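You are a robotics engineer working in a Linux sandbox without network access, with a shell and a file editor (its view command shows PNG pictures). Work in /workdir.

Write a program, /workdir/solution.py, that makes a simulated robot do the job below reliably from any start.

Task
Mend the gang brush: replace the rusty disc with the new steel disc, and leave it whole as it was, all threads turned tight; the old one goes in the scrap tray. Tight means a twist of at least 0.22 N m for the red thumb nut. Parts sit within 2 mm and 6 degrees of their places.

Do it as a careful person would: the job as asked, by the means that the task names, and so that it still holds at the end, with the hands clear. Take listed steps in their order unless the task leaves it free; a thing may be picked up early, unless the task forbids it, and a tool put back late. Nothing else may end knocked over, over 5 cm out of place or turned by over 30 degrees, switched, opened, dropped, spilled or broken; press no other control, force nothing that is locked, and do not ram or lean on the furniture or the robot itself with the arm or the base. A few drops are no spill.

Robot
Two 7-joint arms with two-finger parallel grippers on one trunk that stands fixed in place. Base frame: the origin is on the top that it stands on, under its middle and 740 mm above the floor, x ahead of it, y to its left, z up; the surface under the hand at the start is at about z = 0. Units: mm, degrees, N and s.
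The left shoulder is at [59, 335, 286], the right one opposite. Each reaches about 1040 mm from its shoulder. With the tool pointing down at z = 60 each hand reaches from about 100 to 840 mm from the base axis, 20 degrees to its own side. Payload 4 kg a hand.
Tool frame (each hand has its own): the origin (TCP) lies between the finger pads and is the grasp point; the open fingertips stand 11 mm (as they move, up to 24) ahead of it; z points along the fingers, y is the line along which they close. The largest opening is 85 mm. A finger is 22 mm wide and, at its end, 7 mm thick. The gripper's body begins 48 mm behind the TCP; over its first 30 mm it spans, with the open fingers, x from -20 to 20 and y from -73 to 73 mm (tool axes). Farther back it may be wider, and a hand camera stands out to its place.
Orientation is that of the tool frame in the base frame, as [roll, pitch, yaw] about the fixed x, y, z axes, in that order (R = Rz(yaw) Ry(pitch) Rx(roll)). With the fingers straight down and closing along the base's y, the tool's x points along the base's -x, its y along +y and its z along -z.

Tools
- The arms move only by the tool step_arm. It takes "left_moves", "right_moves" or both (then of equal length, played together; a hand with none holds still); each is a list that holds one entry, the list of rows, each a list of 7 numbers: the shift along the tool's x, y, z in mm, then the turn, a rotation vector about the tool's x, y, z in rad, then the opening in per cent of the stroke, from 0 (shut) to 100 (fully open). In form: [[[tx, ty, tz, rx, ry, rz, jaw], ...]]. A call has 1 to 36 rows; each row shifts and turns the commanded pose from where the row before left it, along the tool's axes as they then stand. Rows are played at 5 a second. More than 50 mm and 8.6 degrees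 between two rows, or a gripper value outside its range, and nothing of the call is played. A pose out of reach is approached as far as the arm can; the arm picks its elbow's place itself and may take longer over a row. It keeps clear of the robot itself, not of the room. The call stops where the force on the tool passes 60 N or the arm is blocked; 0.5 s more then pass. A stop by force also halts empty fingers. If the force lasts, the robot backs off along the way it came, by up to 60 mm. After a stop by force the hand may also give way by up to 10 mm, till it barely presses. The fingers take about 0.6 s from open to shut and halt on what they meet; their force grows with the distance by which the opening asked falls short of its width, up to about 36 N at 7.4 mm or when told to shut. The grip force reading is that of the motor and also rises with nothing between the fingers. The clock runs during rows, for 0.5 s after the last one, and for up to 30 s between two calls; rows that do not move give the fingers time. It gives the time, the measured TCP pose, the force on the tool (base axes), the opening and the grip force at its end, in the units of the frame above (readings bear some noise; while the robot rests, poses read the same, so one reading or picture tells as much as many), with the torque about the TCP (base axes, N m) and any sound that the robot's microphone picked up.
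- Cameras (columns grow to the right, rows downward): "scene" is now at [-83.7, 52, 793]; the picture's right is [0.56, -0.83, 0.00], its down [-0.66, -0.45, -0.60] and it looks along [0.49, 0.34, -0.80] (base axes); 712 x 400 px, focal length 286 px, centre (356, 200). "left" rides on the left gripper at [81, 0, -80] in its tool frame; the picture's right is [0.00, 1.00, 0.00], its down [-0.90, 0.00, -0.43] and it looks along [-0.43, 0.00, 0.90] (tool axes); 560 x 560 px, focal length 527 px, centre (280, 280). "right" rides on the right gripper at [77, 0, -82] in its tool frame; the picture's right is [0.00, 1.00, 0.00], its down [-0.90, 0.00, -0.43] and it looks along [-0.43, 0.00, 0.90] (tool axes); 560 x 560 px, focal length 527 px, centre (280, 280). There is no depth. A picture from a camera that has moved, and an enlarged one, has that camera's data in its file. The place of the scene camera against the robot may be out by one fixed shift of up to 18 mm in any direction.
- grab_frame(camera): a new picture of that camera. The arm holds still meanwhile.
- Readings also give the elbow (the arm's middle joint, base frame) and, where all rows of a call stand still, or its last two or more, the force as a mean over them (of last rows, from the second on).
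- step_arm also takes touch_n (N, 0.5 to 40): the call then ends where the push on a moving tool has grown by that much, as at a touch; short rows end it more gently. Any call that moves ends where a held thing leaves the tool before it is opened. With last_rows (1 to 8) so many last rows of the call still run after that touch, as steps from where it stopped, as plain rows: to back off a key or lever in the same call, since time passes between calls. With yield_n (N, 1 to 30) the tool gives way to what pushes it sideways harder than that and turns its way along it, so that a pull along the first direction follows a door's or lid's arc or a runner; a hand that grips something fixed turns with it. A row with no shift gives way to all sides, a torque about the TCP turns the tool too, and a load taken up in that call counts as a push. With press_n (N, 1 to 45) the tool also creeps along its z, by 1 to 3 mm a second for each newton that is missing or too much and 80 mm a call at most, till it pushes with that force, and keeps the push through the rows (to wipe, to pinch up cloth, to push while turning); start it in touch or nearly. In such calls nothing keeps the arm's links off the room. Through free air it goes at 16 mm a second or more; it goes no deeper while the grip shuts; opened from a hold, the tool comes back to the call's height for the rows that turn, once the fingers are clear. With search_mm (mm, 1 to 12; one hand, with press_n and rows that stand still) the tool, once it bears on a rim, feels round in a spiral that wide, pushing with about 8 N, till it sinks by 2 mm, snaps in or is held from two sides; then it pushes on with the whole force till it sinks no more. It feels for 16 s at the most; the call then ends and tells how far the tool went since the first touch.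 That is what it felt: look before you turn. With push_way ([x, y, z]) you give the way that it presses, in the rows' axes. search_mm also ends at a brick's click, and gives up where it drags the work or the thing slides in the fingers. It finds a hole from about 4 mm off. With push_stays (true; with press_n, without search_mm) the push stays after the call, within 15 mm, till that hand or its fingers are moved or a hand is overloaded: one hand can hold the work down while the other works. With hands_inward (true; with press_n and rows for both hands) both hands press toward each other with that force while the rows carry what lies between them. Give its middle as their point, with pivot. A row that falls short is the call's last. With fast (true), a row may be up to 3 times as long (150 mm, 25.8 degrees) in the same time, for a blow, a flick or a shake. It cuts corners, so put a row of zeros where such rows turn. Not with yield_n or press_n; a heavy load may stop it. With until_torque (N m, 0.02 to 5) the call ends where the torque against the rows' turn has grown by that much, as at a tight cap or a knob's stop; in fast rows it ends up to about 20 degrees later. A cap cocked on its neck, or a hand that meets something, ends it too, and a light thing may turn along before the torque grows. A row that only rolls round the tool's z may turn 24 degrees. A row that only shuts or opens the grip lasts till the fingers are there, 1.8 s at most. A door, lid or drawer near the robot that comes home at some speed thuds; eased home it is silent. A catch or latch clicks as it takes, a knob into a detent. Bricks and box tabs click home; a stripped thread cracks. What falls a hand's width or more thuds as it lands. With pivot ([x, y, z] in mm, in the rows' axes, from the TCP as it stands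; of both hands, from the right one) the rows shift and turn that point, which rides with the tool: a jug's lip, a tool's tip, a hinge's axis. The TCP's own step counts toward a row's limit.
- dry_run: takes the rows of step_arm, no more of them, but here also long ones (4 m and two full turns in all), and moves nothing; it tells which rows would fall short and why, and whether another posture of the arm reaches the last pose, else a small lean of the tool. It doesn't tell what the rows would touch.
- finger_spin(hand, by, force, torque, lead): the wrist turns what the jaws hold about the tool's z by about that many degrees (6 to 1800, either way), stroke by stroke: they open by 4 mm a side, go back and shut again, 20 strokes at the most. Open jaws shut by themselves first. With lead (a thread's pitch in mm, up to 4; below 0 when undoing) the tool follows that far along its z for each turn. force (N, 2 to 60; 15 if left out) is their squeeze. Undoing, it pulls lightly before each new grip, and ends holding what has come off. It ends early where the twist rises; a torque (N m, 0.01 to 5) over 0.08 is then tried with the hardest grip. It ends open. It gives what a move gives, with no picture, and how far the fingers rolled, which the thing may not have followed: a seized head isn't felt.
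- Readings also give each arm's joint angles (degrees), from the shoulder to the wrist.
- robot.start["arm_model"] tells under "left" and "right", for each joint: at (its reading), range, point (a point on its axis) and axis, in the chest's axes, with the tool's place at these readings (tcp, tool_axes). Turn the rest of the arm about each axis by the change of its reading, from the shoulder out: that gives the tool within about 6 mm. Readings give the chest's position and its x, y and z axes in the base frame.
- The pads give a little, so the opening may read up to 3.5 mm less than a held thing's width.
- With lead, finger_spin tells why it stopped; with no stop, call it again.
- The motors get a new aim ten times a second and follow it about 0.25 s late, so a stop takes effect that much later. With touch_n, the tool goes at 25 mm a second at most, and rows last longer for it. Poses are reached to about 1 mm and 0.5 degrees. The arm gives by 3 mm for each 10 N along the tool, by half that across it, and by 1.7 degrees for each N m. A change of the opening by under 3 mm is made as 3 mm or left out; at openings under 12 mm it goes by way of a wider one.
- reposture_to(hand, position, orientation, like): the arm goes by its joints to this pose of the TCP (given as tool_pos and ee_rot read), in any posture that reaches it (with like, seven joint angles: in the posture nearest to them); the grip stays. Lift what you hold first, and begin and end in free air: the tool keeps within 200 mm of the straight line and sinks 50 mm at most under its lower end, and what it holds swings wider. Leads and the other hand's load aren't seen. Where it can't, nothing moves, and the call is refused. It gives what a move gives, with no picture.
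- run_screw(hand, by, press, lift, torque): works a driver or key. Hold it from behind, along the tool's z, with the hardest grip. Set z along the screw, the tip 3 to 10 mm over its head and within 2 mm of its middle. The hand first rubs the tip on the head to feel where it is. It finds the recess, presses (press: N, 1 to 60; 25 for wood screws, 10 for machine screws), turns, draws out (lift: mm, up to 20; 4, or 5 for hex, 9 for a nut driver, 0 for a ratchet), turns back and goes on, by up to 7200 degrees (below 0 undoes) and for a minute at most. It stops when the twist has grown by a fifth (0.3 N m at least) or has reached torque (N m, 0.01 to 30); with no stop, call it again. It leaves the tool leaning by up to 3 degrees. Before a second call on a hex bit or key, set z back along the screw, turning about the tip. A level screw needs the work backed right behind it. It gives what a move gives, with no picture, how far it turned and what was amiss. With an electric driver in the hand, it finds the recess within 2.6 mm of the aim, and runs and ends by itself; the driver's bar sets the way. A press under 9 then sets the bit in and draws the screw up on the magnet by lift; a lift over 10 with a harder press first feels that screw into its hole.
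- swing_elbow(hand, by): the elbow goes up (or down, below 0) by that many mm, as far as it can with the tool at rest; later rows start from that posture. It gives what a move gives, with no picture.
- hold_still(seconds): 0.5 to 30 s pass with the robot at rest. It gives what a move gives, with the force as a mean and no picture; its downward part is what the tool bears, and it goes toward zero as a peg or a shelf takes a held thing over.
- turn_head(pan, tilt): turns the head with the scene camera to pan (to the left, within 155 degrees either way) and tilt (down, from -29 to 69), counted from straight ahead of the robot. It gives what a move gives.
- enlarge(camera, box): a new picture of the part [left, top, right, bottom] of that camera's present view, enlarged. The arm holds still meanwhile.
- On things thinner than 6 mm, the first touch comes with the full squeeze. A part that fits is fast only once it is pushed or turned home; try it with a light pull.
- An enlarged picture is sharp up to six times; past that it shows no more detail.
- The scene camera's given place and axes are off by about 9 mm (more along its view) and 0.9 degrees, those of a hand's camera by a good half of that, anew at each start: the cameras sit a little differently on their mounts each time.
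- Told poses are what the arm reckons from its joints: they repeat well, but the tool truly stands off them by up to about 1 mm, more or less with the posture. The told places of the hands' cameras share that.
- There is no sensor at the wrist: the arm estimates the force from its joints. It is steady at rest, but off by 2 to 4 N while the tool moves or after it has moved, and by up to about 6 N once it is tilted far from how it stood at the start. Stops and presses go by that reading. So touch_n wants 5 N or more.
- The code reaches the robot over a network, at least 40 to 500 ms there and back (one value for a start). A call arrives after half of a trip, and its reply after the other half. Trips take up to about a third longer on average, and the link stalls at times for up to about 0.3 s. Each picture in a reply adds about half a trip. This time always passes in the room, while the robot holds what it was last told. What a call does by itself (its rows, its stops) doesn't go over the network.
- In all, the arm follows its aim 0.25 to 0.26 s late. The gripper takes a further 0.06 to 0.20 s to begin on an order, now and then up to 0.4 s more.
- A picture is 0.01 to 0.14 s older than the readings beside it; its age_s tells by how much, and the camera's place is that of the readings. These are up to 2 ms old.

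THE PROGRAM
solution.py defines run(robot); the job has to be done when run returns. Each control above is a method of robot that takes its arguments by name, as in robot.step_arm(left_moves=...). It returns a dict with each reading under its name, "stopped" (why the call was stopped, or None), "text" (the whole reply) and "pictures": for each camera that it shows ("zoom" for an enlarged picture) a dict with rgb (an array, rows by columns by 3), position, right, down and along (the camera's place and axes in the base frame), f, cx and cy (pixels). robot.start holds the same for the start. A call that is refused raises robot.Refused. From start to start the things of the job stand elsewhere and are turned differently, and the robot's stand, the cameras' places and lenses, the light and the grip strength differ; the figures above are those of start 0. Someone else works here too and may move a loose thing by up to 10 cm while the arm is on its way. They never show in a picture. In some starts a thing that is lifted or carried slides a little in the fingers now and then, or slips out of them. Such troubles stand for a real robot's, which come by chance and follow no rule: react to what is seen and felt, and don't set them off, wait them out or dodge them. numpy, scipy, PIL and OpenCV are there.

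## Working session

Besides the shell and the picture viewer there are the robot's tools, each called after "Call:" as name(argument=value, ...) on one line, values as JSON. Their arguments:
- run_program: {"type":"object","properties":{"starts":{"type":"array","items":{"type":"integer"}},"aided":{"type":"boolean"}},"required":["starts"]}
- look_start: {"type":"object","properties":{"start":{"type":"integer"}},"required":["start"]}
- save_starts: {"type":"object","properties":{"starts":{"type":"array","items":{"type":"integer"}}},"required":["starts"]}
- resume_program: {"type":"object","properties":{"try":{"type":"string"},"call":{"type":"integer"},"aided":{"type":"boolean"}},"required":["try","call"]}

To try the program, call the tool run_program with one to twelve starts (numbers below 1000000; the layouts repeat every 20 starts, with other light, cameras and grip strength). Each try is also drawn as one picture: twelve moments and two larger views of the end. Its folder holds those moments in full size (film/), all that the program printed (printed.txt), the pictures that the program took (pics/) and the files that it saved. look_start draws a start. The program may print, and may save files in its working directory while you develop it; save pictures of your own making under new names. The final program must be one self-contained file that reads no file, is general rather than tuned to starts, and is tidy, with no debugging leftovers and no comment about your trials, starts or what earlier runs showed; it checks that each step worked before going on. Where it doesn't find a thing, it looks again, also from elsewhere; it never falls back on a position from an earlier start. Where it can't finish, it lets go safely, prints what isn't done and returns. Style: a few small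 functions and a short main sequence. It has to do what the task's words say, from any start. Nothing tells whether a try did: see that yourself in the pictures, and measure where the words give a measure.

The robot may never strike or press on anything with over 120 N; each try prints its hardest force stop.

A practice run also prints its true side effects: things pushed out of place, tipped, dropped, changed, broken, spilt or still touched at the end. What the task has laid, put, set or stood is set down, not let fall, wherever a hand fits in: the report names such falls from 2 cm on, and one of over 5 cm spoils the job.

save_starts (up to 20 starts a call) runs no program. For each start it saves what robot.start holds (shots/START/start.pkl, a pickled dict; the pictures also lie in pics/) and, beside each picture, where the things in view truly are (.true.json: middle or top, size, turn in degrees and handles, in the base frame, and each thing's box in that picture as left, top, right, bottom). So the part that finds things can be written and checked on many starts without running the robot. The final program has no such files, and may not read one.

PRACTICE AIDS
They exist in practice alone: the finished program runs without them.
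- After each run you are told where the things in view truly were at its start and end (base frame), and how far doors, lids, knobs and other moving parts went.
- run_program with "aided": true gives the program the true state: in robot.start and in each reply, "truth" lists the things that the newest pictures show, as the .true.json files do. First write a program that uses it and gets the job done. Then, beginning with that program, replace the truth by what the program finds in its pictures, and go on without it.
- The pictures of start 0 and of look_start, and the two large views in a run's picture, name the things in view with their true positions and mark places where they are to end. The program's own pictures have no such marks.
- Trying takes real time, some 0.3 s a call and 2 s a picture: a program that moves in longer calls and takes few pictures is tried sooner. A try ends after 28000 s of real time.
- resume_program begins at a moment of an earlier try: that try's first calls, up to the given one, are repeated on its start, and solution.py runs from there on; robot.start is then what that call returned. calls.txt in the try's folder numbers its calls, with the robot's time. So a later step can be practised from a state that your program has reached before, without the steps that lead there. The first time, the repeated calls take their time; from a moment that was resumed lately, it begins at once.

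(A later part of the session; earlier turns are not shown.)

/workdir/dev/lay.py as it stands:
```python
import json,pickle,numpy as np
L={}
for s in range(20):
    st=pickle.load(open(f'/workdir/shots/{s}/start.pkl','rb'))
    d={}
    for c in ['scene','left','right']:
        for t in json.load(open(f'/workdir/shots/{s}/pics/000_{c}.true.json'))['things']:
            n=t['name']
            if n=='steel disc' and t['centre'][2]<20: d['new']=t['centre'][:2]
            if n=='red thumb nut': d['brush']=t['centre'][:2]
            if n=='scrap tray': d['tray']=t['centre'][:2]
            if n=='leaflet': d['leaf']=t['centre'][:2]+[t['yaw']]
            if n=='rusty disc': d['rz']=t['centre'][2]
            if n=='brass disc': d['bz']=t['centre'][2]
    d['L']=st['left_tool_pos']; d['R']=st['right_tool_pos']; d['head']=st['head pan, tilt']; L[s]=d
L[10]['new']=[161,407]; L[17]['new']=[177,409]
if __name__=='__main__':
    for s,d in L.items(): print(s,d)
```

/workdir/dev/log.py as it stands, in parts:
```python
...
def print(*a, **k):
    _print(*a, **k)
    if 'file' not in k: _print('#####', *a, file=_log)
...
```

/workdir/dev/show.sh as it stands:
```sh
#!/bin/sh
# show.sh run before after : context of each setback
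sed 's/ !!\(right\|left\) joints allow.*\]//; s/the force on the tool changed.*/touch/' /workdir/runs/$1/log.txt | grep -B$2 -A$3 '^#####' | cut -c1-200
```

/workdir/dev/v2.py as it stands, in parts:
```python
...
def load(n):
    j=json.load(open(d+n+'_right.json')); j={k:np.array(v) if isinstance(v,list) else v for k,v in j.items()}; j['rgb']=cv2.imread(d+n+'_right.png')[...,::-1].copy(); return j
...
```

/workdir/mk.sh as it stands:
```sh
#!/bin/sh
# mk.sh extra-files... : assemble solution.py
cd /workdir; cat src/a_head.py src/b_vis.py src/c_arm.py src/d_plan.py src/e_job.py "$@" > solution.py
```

```bash
cd /workdir && for s in 4 5; do cut -c1-200 runs/013_start$s/printed.txt; done; for s in 0 11; do tail -7 runs/012_start$s/printed.txt | cut -c1-200; done; grep -n -i "finger\|nut" runs/004_start1/printed.txt | cut -c1-220 | head -30; cat dev/e8.py | tail -25
```

```text
([(122.0, -75.0)], ['time_s: 26.3', 'fingers rolled: -60.0', 'strokes: 1'], ['stopped', 'text', 'time_s', 'chest position', 'chest axes', 'head pan, tilt', 'fingers rolled', 'strokes', 'truth', 'pictu
(0.1, [(122.0, -127.0)], 'the twist at the wrist rose to the torque asked for', 48.0, None, 41.2)
(0.22, [(122.0, -142.0)], 'the twist at the wrist rose to the torque asked for', 2.0, None, 53.9)
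(0.35, [(122.0, -149.0)], 'the twist at the wrist rose to the torque asked for', 1.0, None, 66.2)
(0.5, [(122.0, -155.0)], 'the twist at the wrist rose to the torque asked for', 1.0, None, 78.6)
(0.7, [(122.0, -161.0)], None, 120.0, None, 97.5)
(1.0, [(122.0, -161.0)], None, 120.0, None, 121.9)
(1.5, [(122.0, -162.0)], None, 120.0, None, 145.3)
([(122.0, -75.0)], ['time_s: 33.2', 'fingers rolled: -60.0', 'strokes: 2'], ['stopped', 'text', 'time_s', 'chest position', 'chest axes', 'head pan, tilt', 'fingers rolled', 'strokes', 'truth', 'pictu
(0.1, [(122.0, -126.0)], 'the twist at the wrist rose to the torque asked for', 48.0, None, 48.0)
(0.22, [(122.0, -137.0)], 'the twist at the wrist rose to the torque asked for', 2.0, None, 60.0)
(0.35, [(122.0, -148.0)], 'the twist at the wrist rose to the torque asked for', 17.0, None, 72.8)
(0.5, [(122.0, -155.0)], 'the twist at the wrist rose to the torque asked for', 1.0, None, 85.0)
(0.7, [(122.0, -158.0)], None, 120.0, None, 109.4)
(1.0, [(122.0, -158.0)], None, 120.0, None, 134.4)
(1.5, [(122.0, -158.0)], None, 120.0, None, 156.6)
     !! strokes: 2
    [([255.0, 354.0, 124.0], -13.0, 0)]
finger l 119.8 t the wrist rose to the torque asked for [254.3, 353.5, 138.6] [-179.9, -0.4, 44.5] F [-1.1, 1.1, -2.5] T [-0.29, -0.05, 0.21] o 49.5 0.1 q [-1.2, 1.9, 5.8, 143.4, 0.2, 34.4, -37.7] 91.
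     !! fingers rolled: 488.0
     !! strokes: 5
    [([255.0, 354.0, 122.0], -151.0, 0)]
240.7804832458496
     !! strokes: 2
    [([219.0, 318.0, 124.0], -16.0, 0)]
finger r 123.7 t the wrist rose to the torque asked for [218.9, 317.9, 140.1] [179.9, 0.3, 68.6] F [2.3, 0.6, 0.2] T [-0.14, 0.51, -0.14] o 50.0 0.0 q [73.6, 59.1, -8.2, 41.2, 7.2, 80.4, -10.5] 87.9s
     !! fingers rolled: 474.0
     !! strokes: 5
    [([219.0, 318.0, 122.0], -156.0, 0)]
243.3160765171051
11:left_finger_force: 0.0
19:right_finger_force: 0.1
32:left_finger_force: 0.1
40:right_finger_force: 0.1
50:finger_spin right t 45.4 stop None [183.9, 282.6, 140.5] [-179.9, 0.1, 29.2] F [0.4, 0.1, 0.2] T [-0.11, 0.13, 0.14] open 48.7 0.1 q [80.9, 50.9, 5.8, 57.8, -4.9, 71.4, -46.4] [] 42.7s
58:left_finger_force: 0.1
67:right_finger_force: 0.1
73:fingers rolled: -180.0
    b=Bot(robot); h='right'; b.showq=True
    def pic(name='nut'):
        t=b.call('grab_frame',camera=h,quiet=True)
        print('   ',[(x['centre'],x['yaw'],x['tilt']) for x in t['truth'] if name in x['name']])
    def roll(deg,dz,jaw):
        n=int(np.ceil(abs(deg)/23.9))
        return [[0,0,-dz/n,0,0,-np.radians(deg)/n,jaw]]*n
    def hold(j): return [[0,0,0,0,0,0,j]]
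    def play(rows,**k): return b.call('step_arm',right_moves=[rows],**k)
    t=b.call('grab_frame',camera='scene'); 
    p=t['pictures']['scene']; d=np.array(b.last['right_tool_pos'])+[0,0,80]-p['position']; u=p['cx']+p['f']*(d@p['right'])/(d@p['along']); v=p['cy']+p['f']*(d@p['down'])/(d@p['along'])
    box=[int(u-80),int(v-60),int(u+80),int(v+50)]
    b.call('enlarge',camera='scene',box=box,quiet=True)
    play(roll(60,0,54)); b.call('enlarge',camera='scene',box=box,quiet=True)
    for i in range(26):
        r=play(hold(33)+roll(-119,-.5,33),until_torque=.12)
        if i%3==0 or r['stopped']: pic()
        if i==0: b.call('enlarge',camera='scene',box=box,quiet=True)
        if r['stopped']:
            b.call('hold_still',seconds=1)
            if i>14: break
        yaw=r['right_ee_rot'][2]
        play(hold(54)+roll(140-yaw,0,54),quiet=True)
    play(hold(54)); yaw=b.last['right_ee_rot'][2]; play(roll(80-yaw,0,54)); pic()
    b.call('finger_spin',hand=h,by=90,torque=.35,lead=1.5); pic()
```

```bash
cd /workdir && sh dev/show.sh 020_start13 16 62 | head -112
```

```text
211 539.5 (670) repo l take>travel [270.7 332.  208.7] F [-0.5  0.6 -1.1] o 67.5 q [  47    8   18  127   21   66 -152]
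212 542.0 (672) repo l take>travel [225.9  65.8 238.2] F [ 0.3 -0.1  0. ] o 67.5 q [  80   19   -2  107   25   77 -155]
213 543.3 (673) repo l take>travel [223.4  81.2 180.1] F [ 0.7 -0.7  0.8] o 67.5 q [  82   30    0  107   24   77 -154]
214 544.6 (674) step l take>grip [223.4  81.1 180.1] F [ 0.7 -0.6  1. ] o 35.7 q [  82   30    0  107   24   77 -154]
215 545.5 (675) step l take [225.   81.4 180.2] F [ 0.2 -0.6  0.5] o 35.7 q [  81   30    0  107   25   77 -154]
216 pic left take
      find 24 grey [229.6  89.2  12. ] 130 -> [0.4 0. ] 0.88
217 547.6 (679) step l take [225.9  82.2  72.8] F [0.7 0.4 0.1] o 35.7 q [  82   43    2  111   26   62 -160]
218 pic left take
      find 24 grey [230.   89.2  12. ] 15 -> [0.  0.5] 0.93
219 548.7 (681) step l take [225.4  82.4  72.8] F [ 0.8  0.4 -0.3] o 35.7 q [  82   43    2  111   26   61 -161]
220 551.3 (684) step l take [225.6  82.5  28. ] F [ 0.2 -1.   1.9] o 35.7 q [  87   49    9  111   22   54 -158]
221 552.5 (686) step l take>grip [225.5  82.6  28.1] F [ 0.2 -0.7  1.9] o 24.1 q [  87   49    9  111   22   54 -158]
222 555.4 (690) step l take>lift>rise [225.2  82.1 180. ] F [-0.7 -0.6  0.4] o 24.1 q [  88   30   10  107   21   75 -150]
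223 557.2 (694) repo l thread_on>travel [226.   65.9 235.9] F [ 0.  -0.3 -1.2] o 24.1 q [  88   18   10  107   21   75 -149]
224 560.1 (699) repo l thread_on>travel [280.8 306.2 216.9] F [ 0.3 -0.5 -0.3] o 0.0 q [  40    9    2  125   24   69 -158] STOP stopped (left hand): the held thing left the tool !!heard: thud
##### grey spacer: stopped (left hand): the held thing left the tool; the commanded pose is now the measured one
225 561.3 (700) step l regroup>grip [281.  305.8 217.1] F [ 0.4 -0.9 -0.4] o 36.0 q [  40    9    2  125   24   69 -158]
226 562.1 (701) step l regroup>rise [281.  305.8 217.1] F [ 0.4 -0.9 -0.4] o 36.0 q [  40    9    2  125   24   69 -158]
227 563.2 (702) step l find_again>grip [281.  305.8 217.1] F [ 0.5 -0.8 -0.3] o 66.8 q [  40    9    2  125   24   69 -158]
228 564.5 (703) repo l find_again>look_at>travel [253.9 346.1 180. ] F [-1.8 -1.3 -0.4] o 66.8 q [  40   18    2  131   28   66 -157]
229 pic left find_again>look_at ('black sp', 290, 319, 6, 0)
      find 24 grey [254.  353.4  76. ] 3 -> [-0.6 -1.9] 0.49
230 566.6 (706) repo l take>travel [327.3 392.8 198.1] F [-1.1 -0.7 -0.2] o 66.8 q [  23   11    3  129   36   58 -155]
231 569.9 (709) repo l take>travel [462.5 492.7 177.8] F [ 0.9 -0.5 -1.1] o 66.8 q [ -13   13    2  133   73   10 -107]
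232 573.1 (713) repo l take>travel [396.3 465.5 166.2] F [-0.7  0.   0.9] o 66.8 q [-49  15   2 136 111 -37 -59]
233 574.7 (715) repo l take>travel [466.  471.6 179.5] F [-0.4 -0.5  0.5] o 66.8 q [-47  22  -1 123 117 -44 -53]
234 575.5 (716) step l take>grip [465.7 471.6 179.4] F [-0.6 -0.6  0.7] o 66.8 q [-47  22  -1 123 117 -44 -53]
235 576.5 (717) step l take [465.1 472.7 179.7] F [-0.2 -0.5  0.6] o 66.8 q [-47  22  -1 123 117 -44 -53]
236 pic left take
      find 55 brass [470.4 469.2  12. ] 130 -> [-0.4  0. ] 0.97
237 579.0 (721) step l take [463.9 471.9  69.6] F [-1.1 -0.7  0.7] o 66.8 q [-50  39  -6 128  93 -35 -21]
238 pic left take
      find 55 brass [470.  469.2  12. ] 15 -> [0.5 0. ] 0.97
239 580.2 (723) step l take [465.5 472.   69.6] F [-1.5 -0.8 -0.3] o 66.8 q [-50  39  -6 128  93 -35 -21]
240 582.8 (726) step l take [464.6 472.1  24.5] F [-0.6 -0.5 -0.1] o 66.8 q [-50  47  -5 128  83 -35  -8]
241 584.4 (728) step l take>grip [464.5 472.2  24.6] F [-0.6 -0.6  0. ] o 54.9 q [-50  47  -5 128  82 -35  -7]
242 587.2 (731) step l take>lift>rise [465.5 471.7 180.2] F [-0.5 -1.4 -0.5] o 54.9 q [-47  22  -1 123 117 -44 -53]
243 588.7 (734) repo l thread_on>travel [472.4 478.9 220.7] F [-0.2 -0.3 -0.6] o 54.9 q [-46  16  -1 123 117 -44 -54]
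244 reposture_to REFUSED it found no way there; nothing moved [536.8 446.3 205.1] [  -6.9   14.9   -0.4  125.2   71.    12.4 -106.5]
245 591.1 (737) repo l thread_on>travel [550.1 475.5 221.3] F [-0.1 -1.1 -1.1] o 54.9 q [-28  16  -2 124  94 -15 -79]
246 593.4 (740) repo l thread_on>travel [537.  446.3 204.9] F [ 0.  -0.3  0.7] o 54.9 q [  -8   15   -1  125   70   12 -105]
247 595.6 (743) repo l thread_on>travel [433.8 394.2 182.1] F [-0.3 -0.4 -0.7] o 54.9 q [  12   15   -2  126   48   41 -133]
248 598.0 (747) repo l thread_on>travel [263.5 341.  197.1] F [-0.5  0.6 -1.3] o 54.9 q [  31   14   -2  127   25   69 -160]
249 599.0 (748) repo l thread_on>travel [255.2 346.9 179.8] F [-0.5 -0.6 -0.7] o 54.9 q [  31   20   -2  127   25   69 -160]
250 599.9 (749) step l thread_on [256.6 346.4 171.4] F [-0.6 -1.7 -0.7] o 54.9 q [  31   21   -2  128   26   67 -161]
251 601.1 (751) step l thread_on>rise [256.8 346.6 157.4] F [ 0.5 -0.4 -0.5] o 54.9 q [  32   23   -1  128   26   64 -162]
252 pic left thread_on ('brass di', 254, 354, 139, 0)
      find 55 brass [254.7 352.5 144.7] 12 -> [-0.5  0.4] 0.94
253 602.4 (754) step l thread_on [256.8 346.5 157.6] F [ 0.5 -0.5 -0.7] o 54.9 q [  32   23   -1  128   26   64 -162]
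254 pic left thread_on
      find 55 brass [254.7 352.4 144.9] 12 -> [-0.5  0.4] 0.93
255 603.7 (756) step l thread_on [257.7 345.7 157.2] F [ 0.6 -0.6 -0.6] o 54.9 q [  32   24   -1  128   26   64 -162]
256 pic left thread_on ('brass di', 255, 354, 139, 0)
      find 55 brass [255.6 351.6 144.5] 12 -> [-0.5  0.9] 0.94
257 605.0 (759) step l thread_on [256.9 344.9 157.2] F [ 0.4  0.  -0.8] o 54.9 q [  32   24   -1  128   26   64 -162]
258 pic left thread_on ('brass di', 254, 353, 138, 0)
      find 55 brass [254.8 350.8 144.5] 12 -> [-0.5  0.7] 0.93
259 606.3 (762) step l thread_on [257.7 345.9 158.3] F [-0.1 -0.7 -0.6] o 54.9 q [  32   23   -1  128   26   65 -162]
260 pic left thread_on
      find 55 brass [255.6 351.8 145.6] 12 -> [-0.2  0.5] 0.93
261 607.5 (765) step l thread_on [256.9 344.9 157.9] F [ 0.4 -0.7 -1. ] o 54.9 q [  32   23   -1  128   26   65 -162]
262 pic left thread_on ('brass di', 254, 353, 139, 0)
      find 55 brass [254.8 350.8 145.2] 12 -> [-0.7  0.7] 0.93
263 608.9 (769) step l thread_on [257.7 346.2 157.7] F [ 0.3 -1.  -1.1] o 54.9 q [  32   23   -1  128   26   64 -162]
264 613.5 (777) step l thread_on>lower [257.5 345.9  89.3] F [-1.  -0.8 -0.2] o 54.9 q [  42   35   12  132   24   48 -161]
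##### brass disc: it did not come down on its place
265 614.8 (779) step l regroup>rise [257.1 345.7 180.5] F [ 0.4 -3.  -0.5] o 54.9 q [  43   20   13  127   22   67 -154]
266 618.5 (786) repo l park>set_down>travel [279.8 324.7 244.3] F [ 0.3 -0.6 -0.9] o 54.9 q [  42   -4   13  127   22   67 -154]
267 622.5 (791) repo l park>set_down>travel [491.6 172.6 337. ] F [-0.6 -1.4 -0.4] o 54.9 q [  42   -5    9  128   69   21 -106]
268 reposture_to REFUSED it found no way there; nothing moved [328.6 -13.  319.9] [ 41.1  -5.3   4.3 129.6 118.1 -24.3 -58.7]
269 reposture_to REFUSED it found no way there; nothing moved [415.4  15.9 350.1] [ 41.5  -5.1   5.9 129.1 101.6  -9.2 -74. ]
270 624.4 (795) repo l park>set_down>travel [474.7  85.6 355.8] F [-0.5 -1.4 -0.3] o 54.9 q [ 42  -5   8 129  86   6 -91]
271 626.0 (797) repo l park>set_down>travel [415.1  15.8 350.3] F [-1.1  0.  -0.7] o 54.9 q [ 42  -5   7 129 103  -9 -75]
272 627.7 (801) repo l park>set_down>travel [329.  -12.6 321.1] F [-1.1  0.1 -1. ] o 54.9 q [ 43  -5   6 130 118 -25 -58]
273 629.3 (804) repo l park>set_down>travel [238.4   8.3 280.2] F [-1.9  0.2  0.3] o 54.9 q [ 44  -6   5 130 134 -40 -42]
274 631.0 (806) repo l park>set_down>travel [165.3  79.8 244.7] F [-0.4 -0.1 -1.1] o 54.9 q [ 44  -6   4 130 150 -55 -28]
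275 632.6 (809) repo l park>set_down>travel [121.3 185.2 232.1] F [-0.7 -1.1 -0.5] o 54.9 q [ 44  -6   4 131 166 -70 -12]
276 634.5 (812) repo l park>set_down>travel [ 95.  207.6 179.5] F [-0.9  0.1 -0.9] o 54.9 q [ 40  18  -1 131 166 -70 -11]
277 635.9 (814) step l park>set_down [ 95.7 208.5  64.5] F [-1.1 -0.1 -0.5] o 54.9 q [ 39  39  -1 136 162 -45  -4]
278 639.3 (821) step l park>set_down>lower [ 94.8 208.   24.8] F [-1.5 -0.7 -0.9] o 54.9 q [ 41  46   0 136 158 -38   2] STOP stopped in row 14 (left hand): touch
279 640.3 (822) step l park>set_down>lower>grip [ 94.8 208.   24.8] F [-1.7 -0.8 -1.2] o 66.8 q [ 40  46   0 136 158 -38   2]
280 641.9 (824) step l park>set_down>lower>rise [ 94.9 208.2 180.4] F [-1.  -0.5 -1.7] o 66.8 q [ 44  18   4 131 166 -70  -9]
281 pic left park>set_down ('brass di', 87, 211, 6, 0)
      find 55 brass [ 90. 210.  12.] 25 -> [-1.3 -0.4] 0.85
282 645.1 (828) repo l measure_spindle>travel [193.5 240.1 178.8] F [-0.6  0.9 -0.8] o 66.8 q [ -2  18   3 130 159 -69 -15]
283 647.9 (831) repo l measure_spindle>travel [254.7 359.4 179.7] F [-1.8 -1.2  0.5] o 66.8 q [-48  19   2 130 153 -67 -21]
284 648.8 (832) step l measure_spindle>grip [254.7 359.2 179.7] F [-1.6 -1.2  0.5] o 66.8 q [-48  19   2 130 153 -67 -21]
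285 649.6 (833) step l measure_spindle [253.8 359.4 157.7] F [-1.4 -0.4  0.5] o 66.8 q [-48  22   2 131 152 -63 -18]
286 pic left measure_spindle
      find 12 None [254.  353.4 127. ] 4 -> [0.2 1.3] 0.96
287 650.6 (835) step l measure_spindle>rise [253.5 359.7 179.7] F [-0.1 -0.5 -1.3] o 66.8 q [-48  18   3 130 153 -67 -21]
288 653.5 (838) repo l take>travel [193.1 239.4 178.3] F [-1.1 -0.3 -0.1] o 66.8 q [ -3  18   2 130 159 -68 -16]
289 656.2 (841) repo l take>travel [ 93.9 206.6 180. ] F [-1.8  0.4 -1. ] o 66.8 q [ 40  18  -1 131 166 -70 -12]
290 657.1 (842) step l take>grip [ 94.2 206.6 179.9] F [-1.8  0.4 -0.9] o 66.8 q [ 40  18  -1 131 166 -70 -12]
291 657.9 (843) step l take [ 94.7 207.6 179.8] F [-1.7 -0.2 -0.9] o 66.8 q [ 40  18  -1 131 166 -70 -12]
292 pic left take
      find 55 brass [ 88.7 209.6  12. ] 130 -> [0.  0.4] 0.85
293 660.4 (847) step l take [ 94.4 208.8  69.9] F [-1.4 -1.1 -1. ] o 66.8 q [ 39  38  -2 136 163 -46  -4]
294 pic left take
      find 55 brass [ 88.7 210.   12. ] 15 -> [-0.8  0.5] 0.95
295 661.6 (849) step l take [ 94.5 208.6  70.1] F [-1.3 -1.1 -1.1] o 66.8 q [ 39  38  -2 136 163 -46  -4]
296 664.2 (852) step l take [ 93.6 208.5  25.5] F [-0.5 -1.  -0.6] o 66.8 q [ 38  46  -3 136 161 -37  -2]
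297 665.8 (854) step l take>grip [ 93.6 208.5  25.2] F [-0.4 -1.  -0.4] o 54.9 q [ 38  46  -3 136 161 -37  -1]
298 668.6 (859) step l take>lift>rise [ 93.7 208.5 180.7] F [-0.5 -0.4 -0.9] o 54.9 q [ 41  18   0 131 166 -70 -11]
299 671.4 (864) repo l thread_on>travel [192.8 239.2 179. ] F [-1.6  1.2 -0.5] o 54.9 q [ -3  18   1 130 159 -68 -16]
300 674.2 (868) repo l thread_on>travel [254.3 359.2 180. ] F [-1.9  1.4 -1.6] o 54.9 q [-48  19   2 130 153 -67 -21]
301 675.0 (870) step l thread_on [254.7 361.  171.8] F [-1.9  0.3  0.5] o 54.2 q [-48  20   2 130 152 -66 -20]
302 676.3 (872) step l thread_on>rise [254.4 360.4 157.8] F [-0.9  0.5 -0.8] o 54.2 q [-48  22   2 131 152 -63 -18]
303 pic left thread_on ('brass di', 255, 353, 138, 1)
      find 55 brass [254.4 354.2 145.1] 12 -> [-0.4 -0.2] 0.95
304 677.7 (876) step l thread_on [254.3 361.9 157.7] F [-0.9 -0.1 -0.3] o 54.2 q [-48  22   2 131 152 -63 -18]
```

View /workdir/runs/020_start13/film.png

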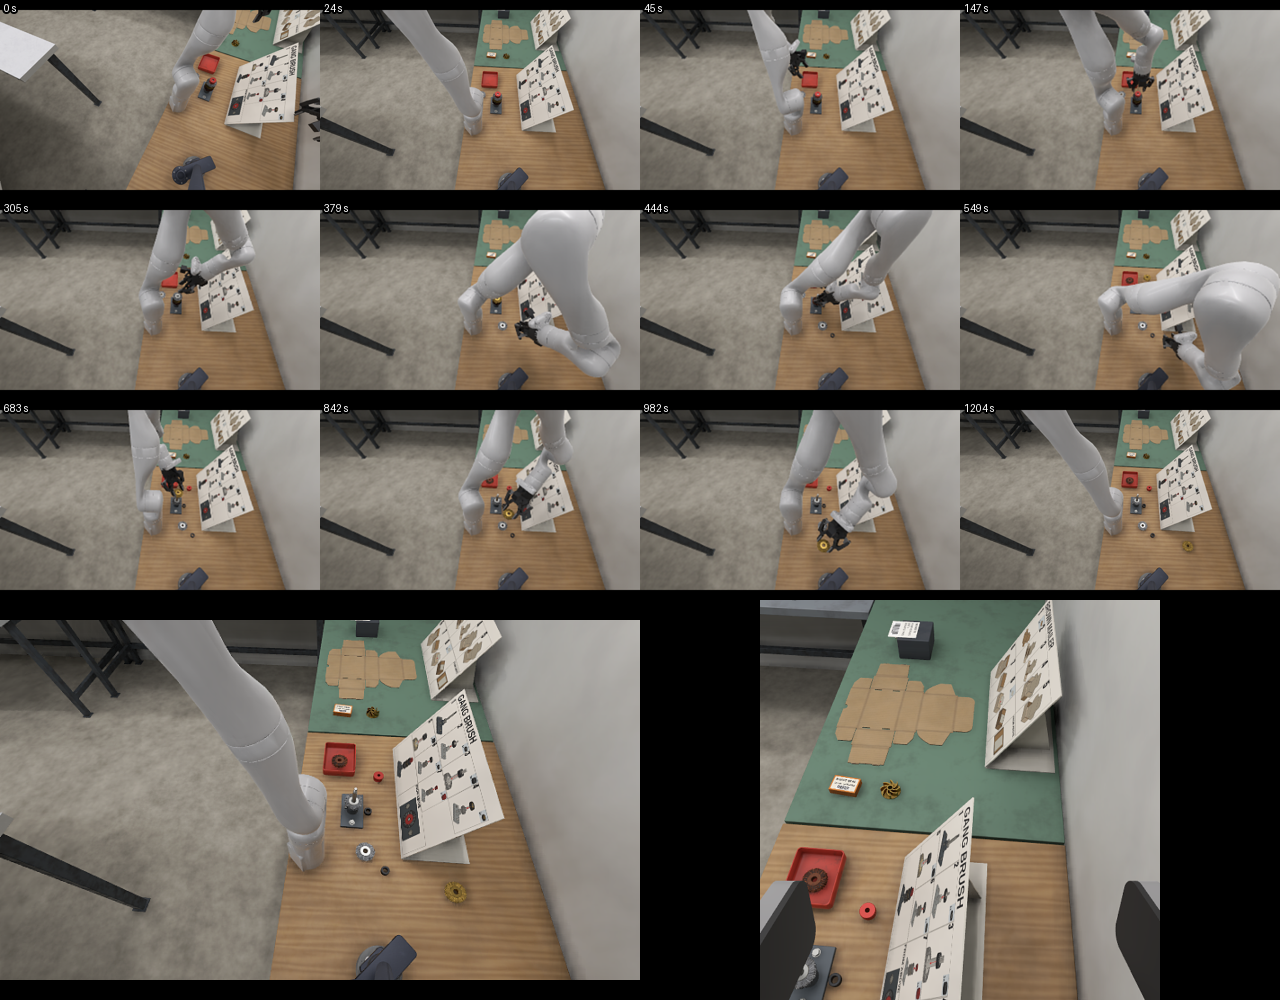

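```bash
cd /workdir && grep -B4 -A16 "brass disc: stopped" runs/020_start13/log.txt | cut -c1-190; echo; sh dev/show.sh 020_start15 3 14 | head -44;  sh dev/show.sh 020_start10 3 10 | head -16; grep -h -B1 "do not hold\|left the tool;" runs/01[79]*/log.txt runs/020*/log.txt | grep -v "^##\|^--" | cut -c1-150
```

```text
559 1066.6 (1476) step l take [268.   42.3  24.5] F [-1.2 -1.1  1.2] o 67.5 q [  72   54   -2   97 -154  -66   17]
560 1068.4 (1477) step l take>grip [268.   42.2  24.7] F [-1.2 -1.6  1.8] o 54.2 q [  72   54   -2   97 -154  -66   17]
561 1071.2 (1481) step l take>lift>rise [267.7  42.5 180.7] F [-0.5  0.1  0.2] o 54.2 q [  71   37   -4   93 -156  -85   25]
562 1073.0 (1484) repo l thread_on>travel [273.3  29.  249.5] F [ 0.7 -0.9  0.4] o 5.2 q [  70   26   -6   93 -156  -85   25] STOP stopped (left hand): the held thing left the tool !!heard: 
##### brass disc: stopped (left hand): the held thing left the tool; the commanded pose is now the measured one
563 1074.4 (1486) step l regroup>grip [272.8  29.2 248.5] F [ 0.5 -1.   1.8] o 67.5 q [  70   26   -6   93 -156  -85   25]
564 1075.2 (1487) step l regroup>rise [272.9  29.2 248.5] F [ 0.6 -1.   1.8] o 67.5 q [  70   26   -6   93 -156  -85   25]
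565 1076.2 (1488) step l find_again>grip [272.9  29.2 248.5] F [ 0.4 -0.9  1.8] o 67.5 q [  70   26   -6   93 -156  -85   25]
566 1078.0 (1490) repo l find_again>look_at>travel [273.1  29.2 323.3] F [-0.5 -0.9 -1. ] o 67.5 q [  68   14   -7   93 -155  -85   25]
567 1080.4 (1492) repo l find_again>look_at>travel [270.9 337.7 214.3] F [ 0.  -0.8 -0.1] o 67.5 q [  33    8    1  128 -155  -68   21]
568 1081.7 (1494) repo l find_again>look_at>travel [255.8 347.1 179.8] F [-1.2 -2.2  1.9] o 67.5 q [  32   20   -1  127 -155  -69   20]
569 pic left find_again>look_at ('brass di', 266, 93, 8, 177)
      find 55 brass [254.  353.4  88. ] 3 -> None -0.00
570 1084.3 (1497) repo l find_again>search>look_at>travel [160.8 303.  250.5] F [-1.2  0.7  0.7] o 67.5 q [  31   10   -2  124 -174  -87   17]
571 1086.8 (1500) repo l find_again>search>look_at>travel [196.2  80.2 185.7] F [-0.9 -0.3  1.6] o 67.5 q [  68   38   -1   93 -174  -92    1]
572 1089.2 (1501) repo l find_again>search>look_at>travel [200.9 -51.7 179.8] F [ 0.  -0.3  0.1] o 67.5 q [  90   42    2   84 -156  -87   34]
573 pic left find_again>search>look_at
      find 55 brass [270.  30.  12.] 170 -> [-5.9 60.2] 0.74
574 1092.9 (1505) repo l find_again>search>look_at>travel [257.7  87.5 180.2] F [-0.1 -0.7  0. ] o 67.5 q [  85   23   -1  122 -139  -62   35]
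575 pic left find_again>search>look_at
      find 55 brass [264.1  90.2  12. ] 10 -> [0.  1.7] 0.94

30 62.3 (63) step r spin [147.9 245.  141.7] F [ 0.1 -1.9  2.2] o 46.0 q [ 80  45  -3  70   2  65 107]
31 98.2 (112) fing r spin [148.2 247.9 143.4] F [ 0.9 -1.7  0. ] o 32.9 q [ 66  49 -33  68  26  69 166] rolled -115.0 4 STOP the arm has no room for the strokes
32 99.9 (114) step r spin>lift>rise [147.8 251.1 187.9] F [ 1.  -1.3  0.2] o 0.0 q [ 66  47 -34  66  25  73 167] STOP stopped in row 3 (right hand): the held thing left the tool
##### nut: the fingers do not hold it
33 101.2 (115) step r regroup>grip [148.1 250.8 187.7] F [ 0.4 -1.8  0.6] o 45.5 q [ 65  46 -34  66  25  73 167]
34 102.1 (115) step r regroup>rise [148.2 250.9 187.8] F [ 0.3 -1.8  0.7] o 45.5 q [ 65  46 -34  66  25  73 167]
35 103.2 (116) step r find_again>grip [148.1 250.9 187.8] F [ 0.4 -1.9  0.6] o 66.7 q [ 65  46 -34  66  25  73 167]
36 104.8 (118) repo r find_again>look_at>travel [152.  257.5 247.4] F [ 0.7  0.3 -1.3] o 66.7 q [ 65  41 -35  65  26  74 167]
37 108.5 (122) repo r find_again>look_at>travel [156.6 256.7 239.7] F [-0.1 -2.5 -0.6] o 66.7 q [ 64  56  -3  40 -30 101 124]
38 109.7 (122) repo r find_again>look_at>travel [152.7 249.2 180. ] F [-0.2 -1.3 -0.3] o 66.7 q [ 64  62  -4  40 -30 101 124]
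39 pic right find_again>look_at
      find 34 red [148.2 247.9 141. ] 3 -> [0.8 0. ] 0.50
40 111.7 (126) repo r spin>travel [155.6 256.5 239.8] F [ 0.7 -2.7 -1.2] o 66.7 q [ 63  56  -5  40 -29 101 124]
41 115.9 (131) repo r spin>travel [148.2 257.6 229.7] F [ 1.2 -2.8 -0.3] o 66.7 q [ 67  52  -6  46 -20  93  57]
42 120.1 (135) repo r spin>travel [145.3 256.8 225.8] F [ 1.3 -1.   0.8] o 66.7 q [ 73  47  -2  53 -15  86  -9]
43 124.3 (139) repo r spin>travel [146.3 255.8 230.4] F [ 1.1 -1.  -0.4] o 66.7 q [ 77  42  -1  60  -7  78 -75]
44 128.5 (144) repo r spin>travel [147.5 255.8 241.9] F [ 1.6 -0.7 -1.7] o 66.7 q [  82   37    1   66    0   71 -141]
45 129.7 (145) repo r spin>travel [147.3 248.2 179.5] F [ 1.5 -1.4  1.2] o 66.7 q [  82   43    1   66   -1   71 -141]
--
61 298.8 (346) step r spin [148.5 247.4 150.3] F [ 0.2 -0.4  2.3] o 46.0 q [  82   45    1   69   -1   66 -121]
62 351.1 (402) fing r spin [147.7 246.9 152.5] F [ 1.8 -1.2 -0.5] o 33.6 q [ 73  46 -17  69  14  67 -40] rolled -239.0 6 STOP the arm has no room for the strokes
63 352.4 (404) step r spin>lift>rise [147.9 247.2 180. ] F [ 0.1 -0.9  1.3] o 0.0 q [ 73  44 -18  66  13  71 -40] STOP stopped in row 2 (right hand): the held thing left the tool
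##### nut: the fingers do not hold it
64 353.6 (405) step r regroup>grip [147.8 247.1 179.9] F [ 0.1 -0.9  1.1] o 46.5 q [ 73  44 -18  66  13  71 -40]
65 354.5 (406) step r regroup>rise [147.8 247.2 179.9] F [ 0.1 -0.9  1.1] o 46.5 q [ 73  44 -18  66  13  71 -40]
66 355.8 (407) step r find_again>grip [147.8 247.1 179.9] F [ 0.1 -0.8  1.1] o 67.6 q [ 73  44 -18  66  13  71 -40]
67 358.5 (409) repo r find_again>look_at>travel [126.3 129.6 233.1] F [ 0.2 -1.5 -1.2] o 67.6 q [ 58  40 -18  72 -12  88 -16]
68 361.7 (411) repo r find_again>look_at>travel [ 34.5 214.8 178.7] F [ 2.  -2.6 -0.2] o 67.6 q [ 74  31 -10  97 -24  41   2]
69 364.9 (415) repo r find_again>look_at>travel [ 60.2 220.5 196.5] F [ 2.5  1.7 -0.9] o 67.6 q [ 93  21   2 121 -31  -5  16]
70 366.4 (416) repo r find_again>look_at>travel [146.  241.2 180.7] F [ 0.3 -1.3  0. ] o 67.6 q [ 83  26   1 116 -23  -1  21]
71 pic right find_again>look_at ('red thum', 148, 247, 127, 0)
      find 34 red [147.7 246.9 141. ] 3 -> [ 0.  -1.5] 0.76
72 369.3 (421) repo r spin>travel [ 84.5 121.  140. ] F [ 2.  -0.4  0.6] o 67.6 q [ 87  21   2 121  -9  18   0]
73 372.8 (424) repo r spin>travel [118.8 127.7 137.8] F [-0.5 -1.6 -0.8] o 67.6 q [ 83  28   1 104  -1  42 -53]
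74 376.3 (428) repo r spin>travel [177.3 117.1 157.1] F [-0.1 -0.5  0.2] o 67.6 q [  80   35    2   88    5   66 -105]
75 380.0 (431) repo r spin>travel [241.5  93.3 200.6] F [-0.5 -1.5  0.3] o 67.6 q [  77   42    2   71   12   89 -158]
76 381.8 (432) repo r spin>travel [146.2 246.7 179. ] F [-0.3 -0.6  0.3] o 67.6 q [  82   43    0   66    0   71 -141]
--
405 1325.4 (1598) repo r fasten>run_down>sits_low>travel [128.1 140.8 180. ] F [ 1.9 -1.7 -0.7] o 46.0 q [ 83  16   1 134  -8 -10   5]
406 pic right fasten>run_down>sits_low
      find 34 red [147.8 243.4 132. ] 10 -> [ 0.  -0.2] 0.75
##### The brush is mended.
407 1327.5 (1600) repo r withdraw>travel [128.8 148.9 230.4] F [ 2.5 -0.9 -0.8] o 46.0 q [ 83  10   0 133  -8 -10   6]
408 1331.5 (1603) repo r withdraw>travel [128.1 233.7 220.1] F [ 1.2 -1.5 -0.9] o 46.0 q [ 82  24   1 100  -4  31 -58]
70 338.6 (366) step l unstack>take [260.1 347.7 125.2] F [-0.1  2.   0.2] o 67.6 q [  23   31    2  123   19   63 -166]
71 340.4 (369) step l unstack>take>grip [259.6 348.1 125.2] F [-0.7  1.   0.3] o 54.8 q [  23   31    2  123   19   63 -166]
72 342.1 (372) step l unstack>take>lift>rise [259.4 347.2 180.4] F [1.1 0.  2.1] o 14.1 q [  24   23    2  120   18   73 -162] STOP stopped in row 4 (left hand): the held thing left the tool
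##### grey disc: the fingers do not hold it
73 343.9 (373) step l unstack>regroup>grip [259.3 347.2 180.4] F [ 1.3 -0.2  2.3] o 67.2 q [  24   24    2  120   18   73 -162]
74 345.1 (374) step l unstack>regroup>rise [259.3 347.2 180.4] F [ 1.1 -0.3  2.1] o 67.2 q [  24   24    2  120   18   73 -162]
75 346.2 (374) step l unstack>find_again>grip [259.3 347.2 180.4] F [ 1.2 -0.2  2.1] o 67.2 q [  24   24    2  120   18   73 -162]
76 347.5 (376) repo l unstack>find_again>look_at>travel [258.6 348.1 180.3] F [0.9 0.1 2.3] o 67.2 q [  24   23    2  120   18   73 -162]
77 pic left unstack>find_again>look_at ('black sp', 255, 354, 94, 0) ('steel di', 254, 354, 106, 0)
      find 55 grey [254.6 354.1 112. ] 3 -> [ 0.3 -1.6] 0.97
78 349.5 (379) repo l unstack>take>travel [258.4 348.2 179.5] F [-0.3  0.3  1.8] o 67.2 q [  24   24    2  121   18   73 -162]
79 350.7 (380) step l unstack>take>grip [258.4 348.2 179.5] F [-0.4  0.6  1.6] o 67.2 q [  24   24    2  121   18   73 -162]
80 351.9 (381) step l unstack>take [258.4 348.2 179.5] F [-0.3  0.9  1.6] o 67.2 q [  24   24    2  121   18   73 -162]
81 pic left unstack>take
--
372 1047.5 (1291) repo l fasten>run_down>sits_low>travel [235.6 457.9 179.9] F [ 0.3 -2.7  0.7] o 46.0 q [-64  24   4 120 157 -73 -18]
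191 666.8 (814) step r take>grip [ 51.6 139.9  25.3] F [ 0.8 -2.   1.2] o 54.5 !!right joints allow a turn about the tool's z of: [150.0, -240.0]
192 668.6 (817) step r take>lift>rise [ 51.3 139.1  98.8] F [ 1.2 -1.8 -1.3] o 0.0 STOP stopped in row 6 (right hand): the held thing left the tool; t
263 764.2 (974) step r take>grip [153.8 112.1  25.3] F [ 0.2 -2.6  0.7] o 54.1 !!right joints allow a turn about the tool's z of: [170.0, -210.0]
264 765.6 (976) step r take>lift>rise [154.2 112.1  85.2] F [ 0.2 -2.6 -0.7] o 0.0 STOP stopped in row 5 (right hand): the held thing left the tool; t
312 808.6 (881) step r take>lift>rise [-24.4 190.1  92. ] F [-1.1  0.  -1.6] o 0.0 q [ 76  53  -5  80 -36  68 131] STOP stopped in row 5 (right hand):
72 342.1 (372) step l unstack>take>lift>rise [259.4 347.2 180.4] F [1.1 0.  2.1] o 14.1 q [  24   23    2  120   18   73 -162] STOP stopped in row 4 (
224 560.1 (699) repo l thread_on>travel [280.8 306.2 216.9] F [ 0.3 -0.5 -0.3] o 0.0 q [  40    9    2  125   24   69 -158] STOP stopped (left hand): 
562 1073.0 (1484) repo l thread_on>travel [273.3  29.  249.5] F [ 0.7 -0.9  0.4] o 5.2 q [  70   26   -6   93 -156  -85   25] STOP stopped (left hand)
32 99.9 (114) step r spin>lift>rise [147.8 251.1 187.9] F [ 1.  -1.3  0.2] o 0.0 q [ 66  47 -34  66  25  73 167] STOP stopped in row 3 (right hand): t
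63 352.4 (404) step r spin>lift>rise [147.9 247.2 180. ] F [ 0.1 -0.9  1.3] o 0.0 q [ 73  44 -18  66  13  71 -40] STOP stopped in row 2 (right hand): 
```

```bash
cd /workdir && sed -n '1,200p' runs/020_start15/log.txt | grep -E "spin|#####" | grep -v travel | cut -c1-170 | head -50; cat dev/p2.py
```

```text
28 59.1 (61) step r spin>grip [146.5 245.3 180.5] F [-0.9 -1.7  0.2] o 46.5 q [ 80  43  -2  67   2  70 107]
29 60.0 (62) step r spin [148.1 245.  180.5] F [ 0.7 -1.3 -1.1] o 46.5 q [ 80  43  -2  67   2  70 107]
30 62.3 (63) step r spin [147.9 245.  141.7] F [ 0.1 -1.9  2.2] o 46.0 q [ 80  45  -3  70   2  65 107]
31 98.2 (112) fing r spin [148.2 247.9 143.4] F [ 0.9 -1.7  0. ] o 32.9 q [ 66  49 -33  68  26  69 166] rolled -115.0 4 STOP the arm has no room for the strokes
32 99.9 (114) step r spin>lift>rise [147.8 251.1 187.9] F [ 1.  -1.3  0.2] o 0.0 q [ 66  47 -34  66  25  73 167] STOP stopped in row 3 (right hand): the held thing left t
##### nut: the fingers do not hold it
46 130.9 (146) step r spin>grip [147.1 248.2 180.5] F [ 0.6 -2.   0.9] o 45.5 q [  82   43    1   66   -1   71 -141]
47 131.8 (146) step r spin [148.8 248.2 180.4] F [ 1.  -1.4  1.8] o 45.5 q [  82   43    1   66   -1   71 -141]
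48 133.7 (148) step r spin [148.2 247.7 150. ] F [ 0.7 -0.3  1.5] o 45.5 q [  82   45    1   68   -1   67 -141]
49 207.9 (258) fing r spin [148.7 247.8 153.8] F [-0.2 -0.6 -0.6] o 49.7 q [ 75  45 -13  69  10  67 -56] rolled -471.0 7
50 209.3 (259) step r spin>rise [148.9 248.1 179.9] F [ 1.3 -1.1 -0.2] o 45.5 q [ 75  44 -13  66  10  70 -55]
52 214.6 (263) step r spin>grip [147.5 247.8 179.8] F [ 0.9 -1.   0.1] o 45.5 q [  82   43    1   66    0   70 -121]
53 215.5 (264) step r spin [148.6 247.5 179.6] F [ 0.7  0.3 -0.2] o 45.5 q [  82   43    1   66    0   70 -121]
54 217.4 (265) step r spin [148.4 247.9 150.6] F [ 0.5 -1.8  1.2] o 45.5 q [  82   45    1   69    0   66 -121]
55 287.7 (335) fing r spin [148.1 247.1 153.8] F [ 0.2 -1.6  1. ] o 49.9 q [ 73  46 -16  68  12  68 -40] rolled -390.0 7
56 289.1 (336) step r spin>rise [148.3 246.6 180.5] F [ 0.  -1.4 -0.7] o 46.0 q [ 73  44 -16  66  11  71 -39]
59 296.0 (343) step r spin>grip [146.5 247.5 179.9] F [ 1.6 -0.9 -0.5] o 46.0 q [  82   43    1   66    0   71 -121]
60 296.9 (344) step r spin [148.  247.5 179.7] F [-0.1 -0.2 -0.1] o 46.0 q [  82   43    1   66    0   71 -121]
61 298.8 (346) step r spin [148.5 247.4 150.3] F [ 0.2 -0.4  2.3] o 46.0 q [  82   45    1   69   -1   66 -121]
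62 351.1 (402) fing r spin [147.7 246.9 152.5] F [ 1.8 -1.2 -0.5] o 33.6 q [ 73  46 -17  69  14  67 -40] rolled -239.0 6 STOP the arm has no room for the strokes
63 352.4 (404) step r spin>lift>rise [147.9 247.2 180. ] F [ 0.1 -0.9  1.3] o 0.0 q [ 73  44 -18  66  13  71 -40] STOP stopped in row 2 (right hand): the held thing left 
##### nut: the fingers do not hold it
77 383.1 (433) step r spin>grip [146.9 247.2 180.1] F [ 0.  -1.1 -0.8] o 46.5 q [  82   43    0   66    0   71 -141]
78 384.0 (434) step r spin [147.5 246.7 180.1] F [-0.6 -1.   0.3] o 46.5 q [  81   43    0   66    0   71 -141]
79 385.9 (435) step r spin [147.6 247.  149.8] F [ 0.9 -0.8  0.9] o 46.5 q [  82   45    1   69    0   66 -141]
80 458.4 (510) fing r spin [147.4 246.9 153. ] F [ 1.5 -0.4  0.5] o 49.9 q [ 74  45 -15  69  12  67 -53] rolled -411.0 7
81 459.8 (512) step r spin>rise [147.5 246.6 180.2] F [ 1.1 -1.   0.2] o 46.0 q [ 74  44 -15  67  11  71 -52]
84 467.1 (519) step r spin>grip [146.4 246.6 180. ] F [ 0.6 -1.3  0. ] o 46.0 q [  82   43    1   66    0   71 -141]
85 468.0 (520) step r spin [147.8 246.7 179.5] F [0.3 0.3 0. ] o 46.0 q [  82   43    1   66    0   71 -141]
86 469.9 (522) step r spin [147.7 247.  150.3] F [ 0.  -0.9  1.9] o 46.0 q [  82   45    1   69   -1   67 -141]
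87 536.6 (593) fing r spin [147.9 246.8 151.8] F [ 0.  -0.2  0. ] o 50.8 q [  54   82 -107   68   88  108  -74] rolled -291.0 6
88 538.1 (596) step r spin>rise [147.6 247.1 180.1] F [ 1.3  0.2 -1. ] o 45.5 q [  54   76 -103   65   82  107  -73]
93 549.4 (608) step r spin>grip [146.7 246.8 180. ] F [0.2 0.2 1.4] o 45.5 q [  82   43    1   66   -1   71 -141]
94 550.3 (609) step r spin [148.1 246.9 180.1] F [ 0.1 -0.6  1.1] o 45.5 q [  82   43    1   66   -1   71 -141]
95 552.2 (610) step r spin [147.7 246.7 149.9] F [ 0.3 -1.8  2.1] o 45.5 q [  82   45    1   69   -1   67 -141]
96 586.1 (657) fing r spin [148.4 246.9 156.9] F [ 0.9 -0.6 -2. ] o 32.9 q [ 71  46 -20  68  16  68 -42] rolled -290.0 4 STOP it has come off its thread and is still held
97 587.2 (659) step r spin>lift>rise [148.5 246.8 180.5] F [ 0.8 -1.3 -3.1] o 32.9 q [ 71  45 -21  66  15  72 -41]
import sys; sys.path.insert(0,'/workdir')
from solution import *
import pickle,time
from lay import L
np.set_printoptions(precision=0,suppress=True,linewidth=200)
class Fake:
    def __init__(s,st): s.start=st
def leaflet(mid,yaw):
    n=direction(yaw-90)
    return [block(level(mid,0)-n*z/4,z+55,10,(210,96.5-z/4),yaw) for z in range(0,260,53)]
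def make(s,new=None,lay=None):
    d=lay or L[s]; b=Bench(Fake(pickle.load(open(f'/workdir/shots/{s}/start.pkl','rb'))))
    b.brush=level(d['brush'],0); b.plate_yaw=b.tray_yaw=45; b.tray=b.brush+[106,177,4]; b.leaflet=leaflet(d['leaf'][:2],d['leaf'][2])
    b.parts=[Part('new',DISC,'grey',52,'bench',level(new or d.get('new',(150,470)),0))]
    return b
def show(p): return '      -     ' if p is None else '%s h%3d m%3.0f j6%4d j7%4d|'%(p.arm.hand[0],p.heading,p.merit,*p.posture[5:])
if __name__=='__main__':
  for s in range(20):
    b=make(s); t=time.time(); new=b.parts[0]
    print('%2d'%s,b.brush[:2],'off',show(b.spin_plan(-1)),'on',show(b.spin_plan(1)),'sta',*[show(b.plan_for(a,'spindle')) for a in b.arms],'tray',*[show(b.plan_for(a,'tray',new)) for a in b.arms],'new',*[show(b.plan_for(a,'bench',new)) for a in b.arms],'%.2f'%(time.time()-t))
```

```bash
cd /workdir && grep -n "finger_spin" runs/020_start15/calls.txt runs/019_start1/calls.txt | head -12; cat > dev/e11.py <<'EOF'

def run(robot):
    import pickle
    st = pickle.load(open('/workdir/shots/15/start.pkl', 'rb')) if False else None
    r = robot.start
    print([k for k in r if 'right' in k or k in ('arm_model', 'pictures')])
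    print(r['text'][-600:])
    for way in (1, -1):
        d = robot.dry_run(right_moves=[[[0, 0, 0, 0, 0, way * np.radians(10), 54]] * 30])
        print(way, d['text'][:900], [k for k in d])
EOF
sh mk.sh dev/e11.py
```

```text
runs/020_start15/calls.txt:31:31 98.2 s finger_spin
runs/020_start15/calls.txt:49:49 207.9 s finger_spin
runs/020_start15/calls.txt:55:55 287.7 s finger_spin
runs/020_start15/calls.txt:62:62 351.1 s finger_spin
runs/020_start15/calls.txt:80:80 458.4 s finger_spin
runs/020_start15/calls.txt:87:87 536.6 s finger_spin
runs/020_start15/calls.txt:96:96 586.1 s finger_spin
runs/020_start15/calls.txt:371:371 1043.0 s finger_spin
runs/020_start15/calls.txt:378:378 1123.7 s finger_spin
runs/020_start15/calls.txt:385:385 1203.3 s finger_spin
runs/020_start15/calls.txt:392:392 1290.7 s finger_spin
runs/020_start15/calls.txt:398:398 1312.9 s finger_spin
```

Call:
resume_program(try="020_start15", call=48, aided=true)

```text
start 15: the program ran to its end; ended at 134 s after 2 calls; force stops 0; side effects: none; picture: runs/021_start15/film.png
truly, at the start (base frame, mm): steel disc middle [44.0, 140.0, 6.0], turned 71.0 degrees; brass disc middle [148.0, 247.0, 82.0], turned -135.0 degrees; steel disc middle [148.0, 247.0, 106.0], turned -135.0 degrees; red thumb nut middle [148.0, 247.0, 122.0], turned -135.0 degrees; rusty disc middle [148.0, 247.0, 58.0], turned -135.0 degrees; scrap top [255.0, 424.0, 4.0], turned -135.0 degrees; leaflet middle [340.0, 6.0, 133.0], turned -136.0 degrees; brass impeller middle [523.0, 523.0, 9.0], turned -135.0 degrees; seal carton middle [438.0, 608.0, 10.0], turned -51.0 degrees; scrap tray middle [255.0, 424.0, 15.0], turned -135.0 degrees
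truly, at the end (base frame, mm): steel disc middle [44.0, 140.0, 6.0], turned 71.0 degrees; brass disc middle [148.0, 247.0, 82.0], turned -135.0 degrees; steel disc middle [148.0, 247.0, 106.0], turned -135.0 degrees; red thumb nut middle [148.0, 247.0, 122.0], turned -21.0 degrees; rusty disc middle [148.0, 247.0, 58.0], turned -135.0 degrees; scrap top [255.0, 424.0, 4.0], turned -135.0 degrees; scrap tray middle [255.0, 424.0, 15.0], turned -135.0 degrees; leaflet middle [340.0, 6.0, 133.0], turned -136.0 degrees
['right_tool_pos', 'right_ee_rot', 'right_wrist_force', 'right_torque', 'right_opening', 'right_finger_force', 'right_joint angles', 'right_elbow', "right joints allow a turn about the tool's z of", 'pictures', 'arm_model']
: 85.1
left_finger_force: 0.1
left_joint angles: [-133.0, 15.1, 3.3, 59.6, -1.9, 60.5, 1.0]
left_elbow: [-18.9, 407.2, 692.0]
right_tool_pos: [148.1, 247.6, 150.0]
right_ee_rot: [179.9, -0.3, -60.1]
right_wrist_force: [0.7, -0.3, 1.5]
right_torque: [0.03, 0.12, 0.2]
right_opening: 45.5
right_finger_force: 0.0
right_joint angles: [81.8, 44.9, 1.1, 68.4, -0.7, 67.0, -140.8]
right_elbow: [108.2, -37.0, 583.9]
right joints allow a turn about the tool's z of: [50.0, -80.0]
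chest position: [-0.0, 0.1, 285.8]
chest axes: [[1.0, 0.0, 0.0], [0.0, 1.0, 0.0], [0.0, 0.0, 1.0]]
head pan, tilt: [50.1, 58.0]
1 right hand would fall short: row 7, 8, 9, 10, 11, 12, 13, 14, 15, 16, 17, 18, 19, 20, 21, 22, 23, 24, 25, 26, 27 (row 7: the arm would meet the robot's body; short by 0.0 mm and 11.0 degrees; another posture of the arm reaches the last pose) ['stopped', 'text', 'right hand would fall short', 'truth', 'pictures']
-1 right hand would fall short: row 10, 11, 12, 13, 14, 15, 16, 17, 18, 19, 20, 21, 22, 23, 24, 25, 26, 27, 28, 29, 30 (row 10: the arm would meet the other arm; short by 0.0 mm and 11.0 degrees; another posture of the arm reaches the last pose) ['stopped', 'text', 'right hand would fall short', 'truth', 'pictures']
```

```bash
cd /workdir && cat > dev/e11.py <<'EOF'

def run(robot):
    K = "right joints allow a turn about the tool's z of"
    def show(n, r):
        print(n, r['time_s'], r['right_tool_pos'], round(r['right_ee_rot'][2]), r.get(K), np.round(r['right_joint angles']).astype(int), r['right_opening'], r.get('fingers rolled'), r.get('strokes'), (r['stopped'] or '')[:50]); return r
    def roll(a):
        n = int(abs(a) / 23.9) + 1
        return show('back', robot.step_arm(right_moves=[[[0, 0, 0, 0, 0, np.radians(a) / n, 54]] * n]))
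    r = robot.step_arm(right_moves=[[[0, 0, 8, 0, 0, 0, 54]]])
    r = roll(r[K][0] - 10)
    total = 0
    for i in range(24):
        by = r[K][1] + (20 if i < 3 else 30)
        r = show('spin %d' % by, robot.finger_spin(hand='right', by=by, lead=-1.5, force=25))
        total += r['fingers rolled']
        if r['stopped']: break
        r = roll(r[K][0] - 10)
    print(total)
EOF
sh mk.sh dev/e11.py
```

```text
(no output)
```

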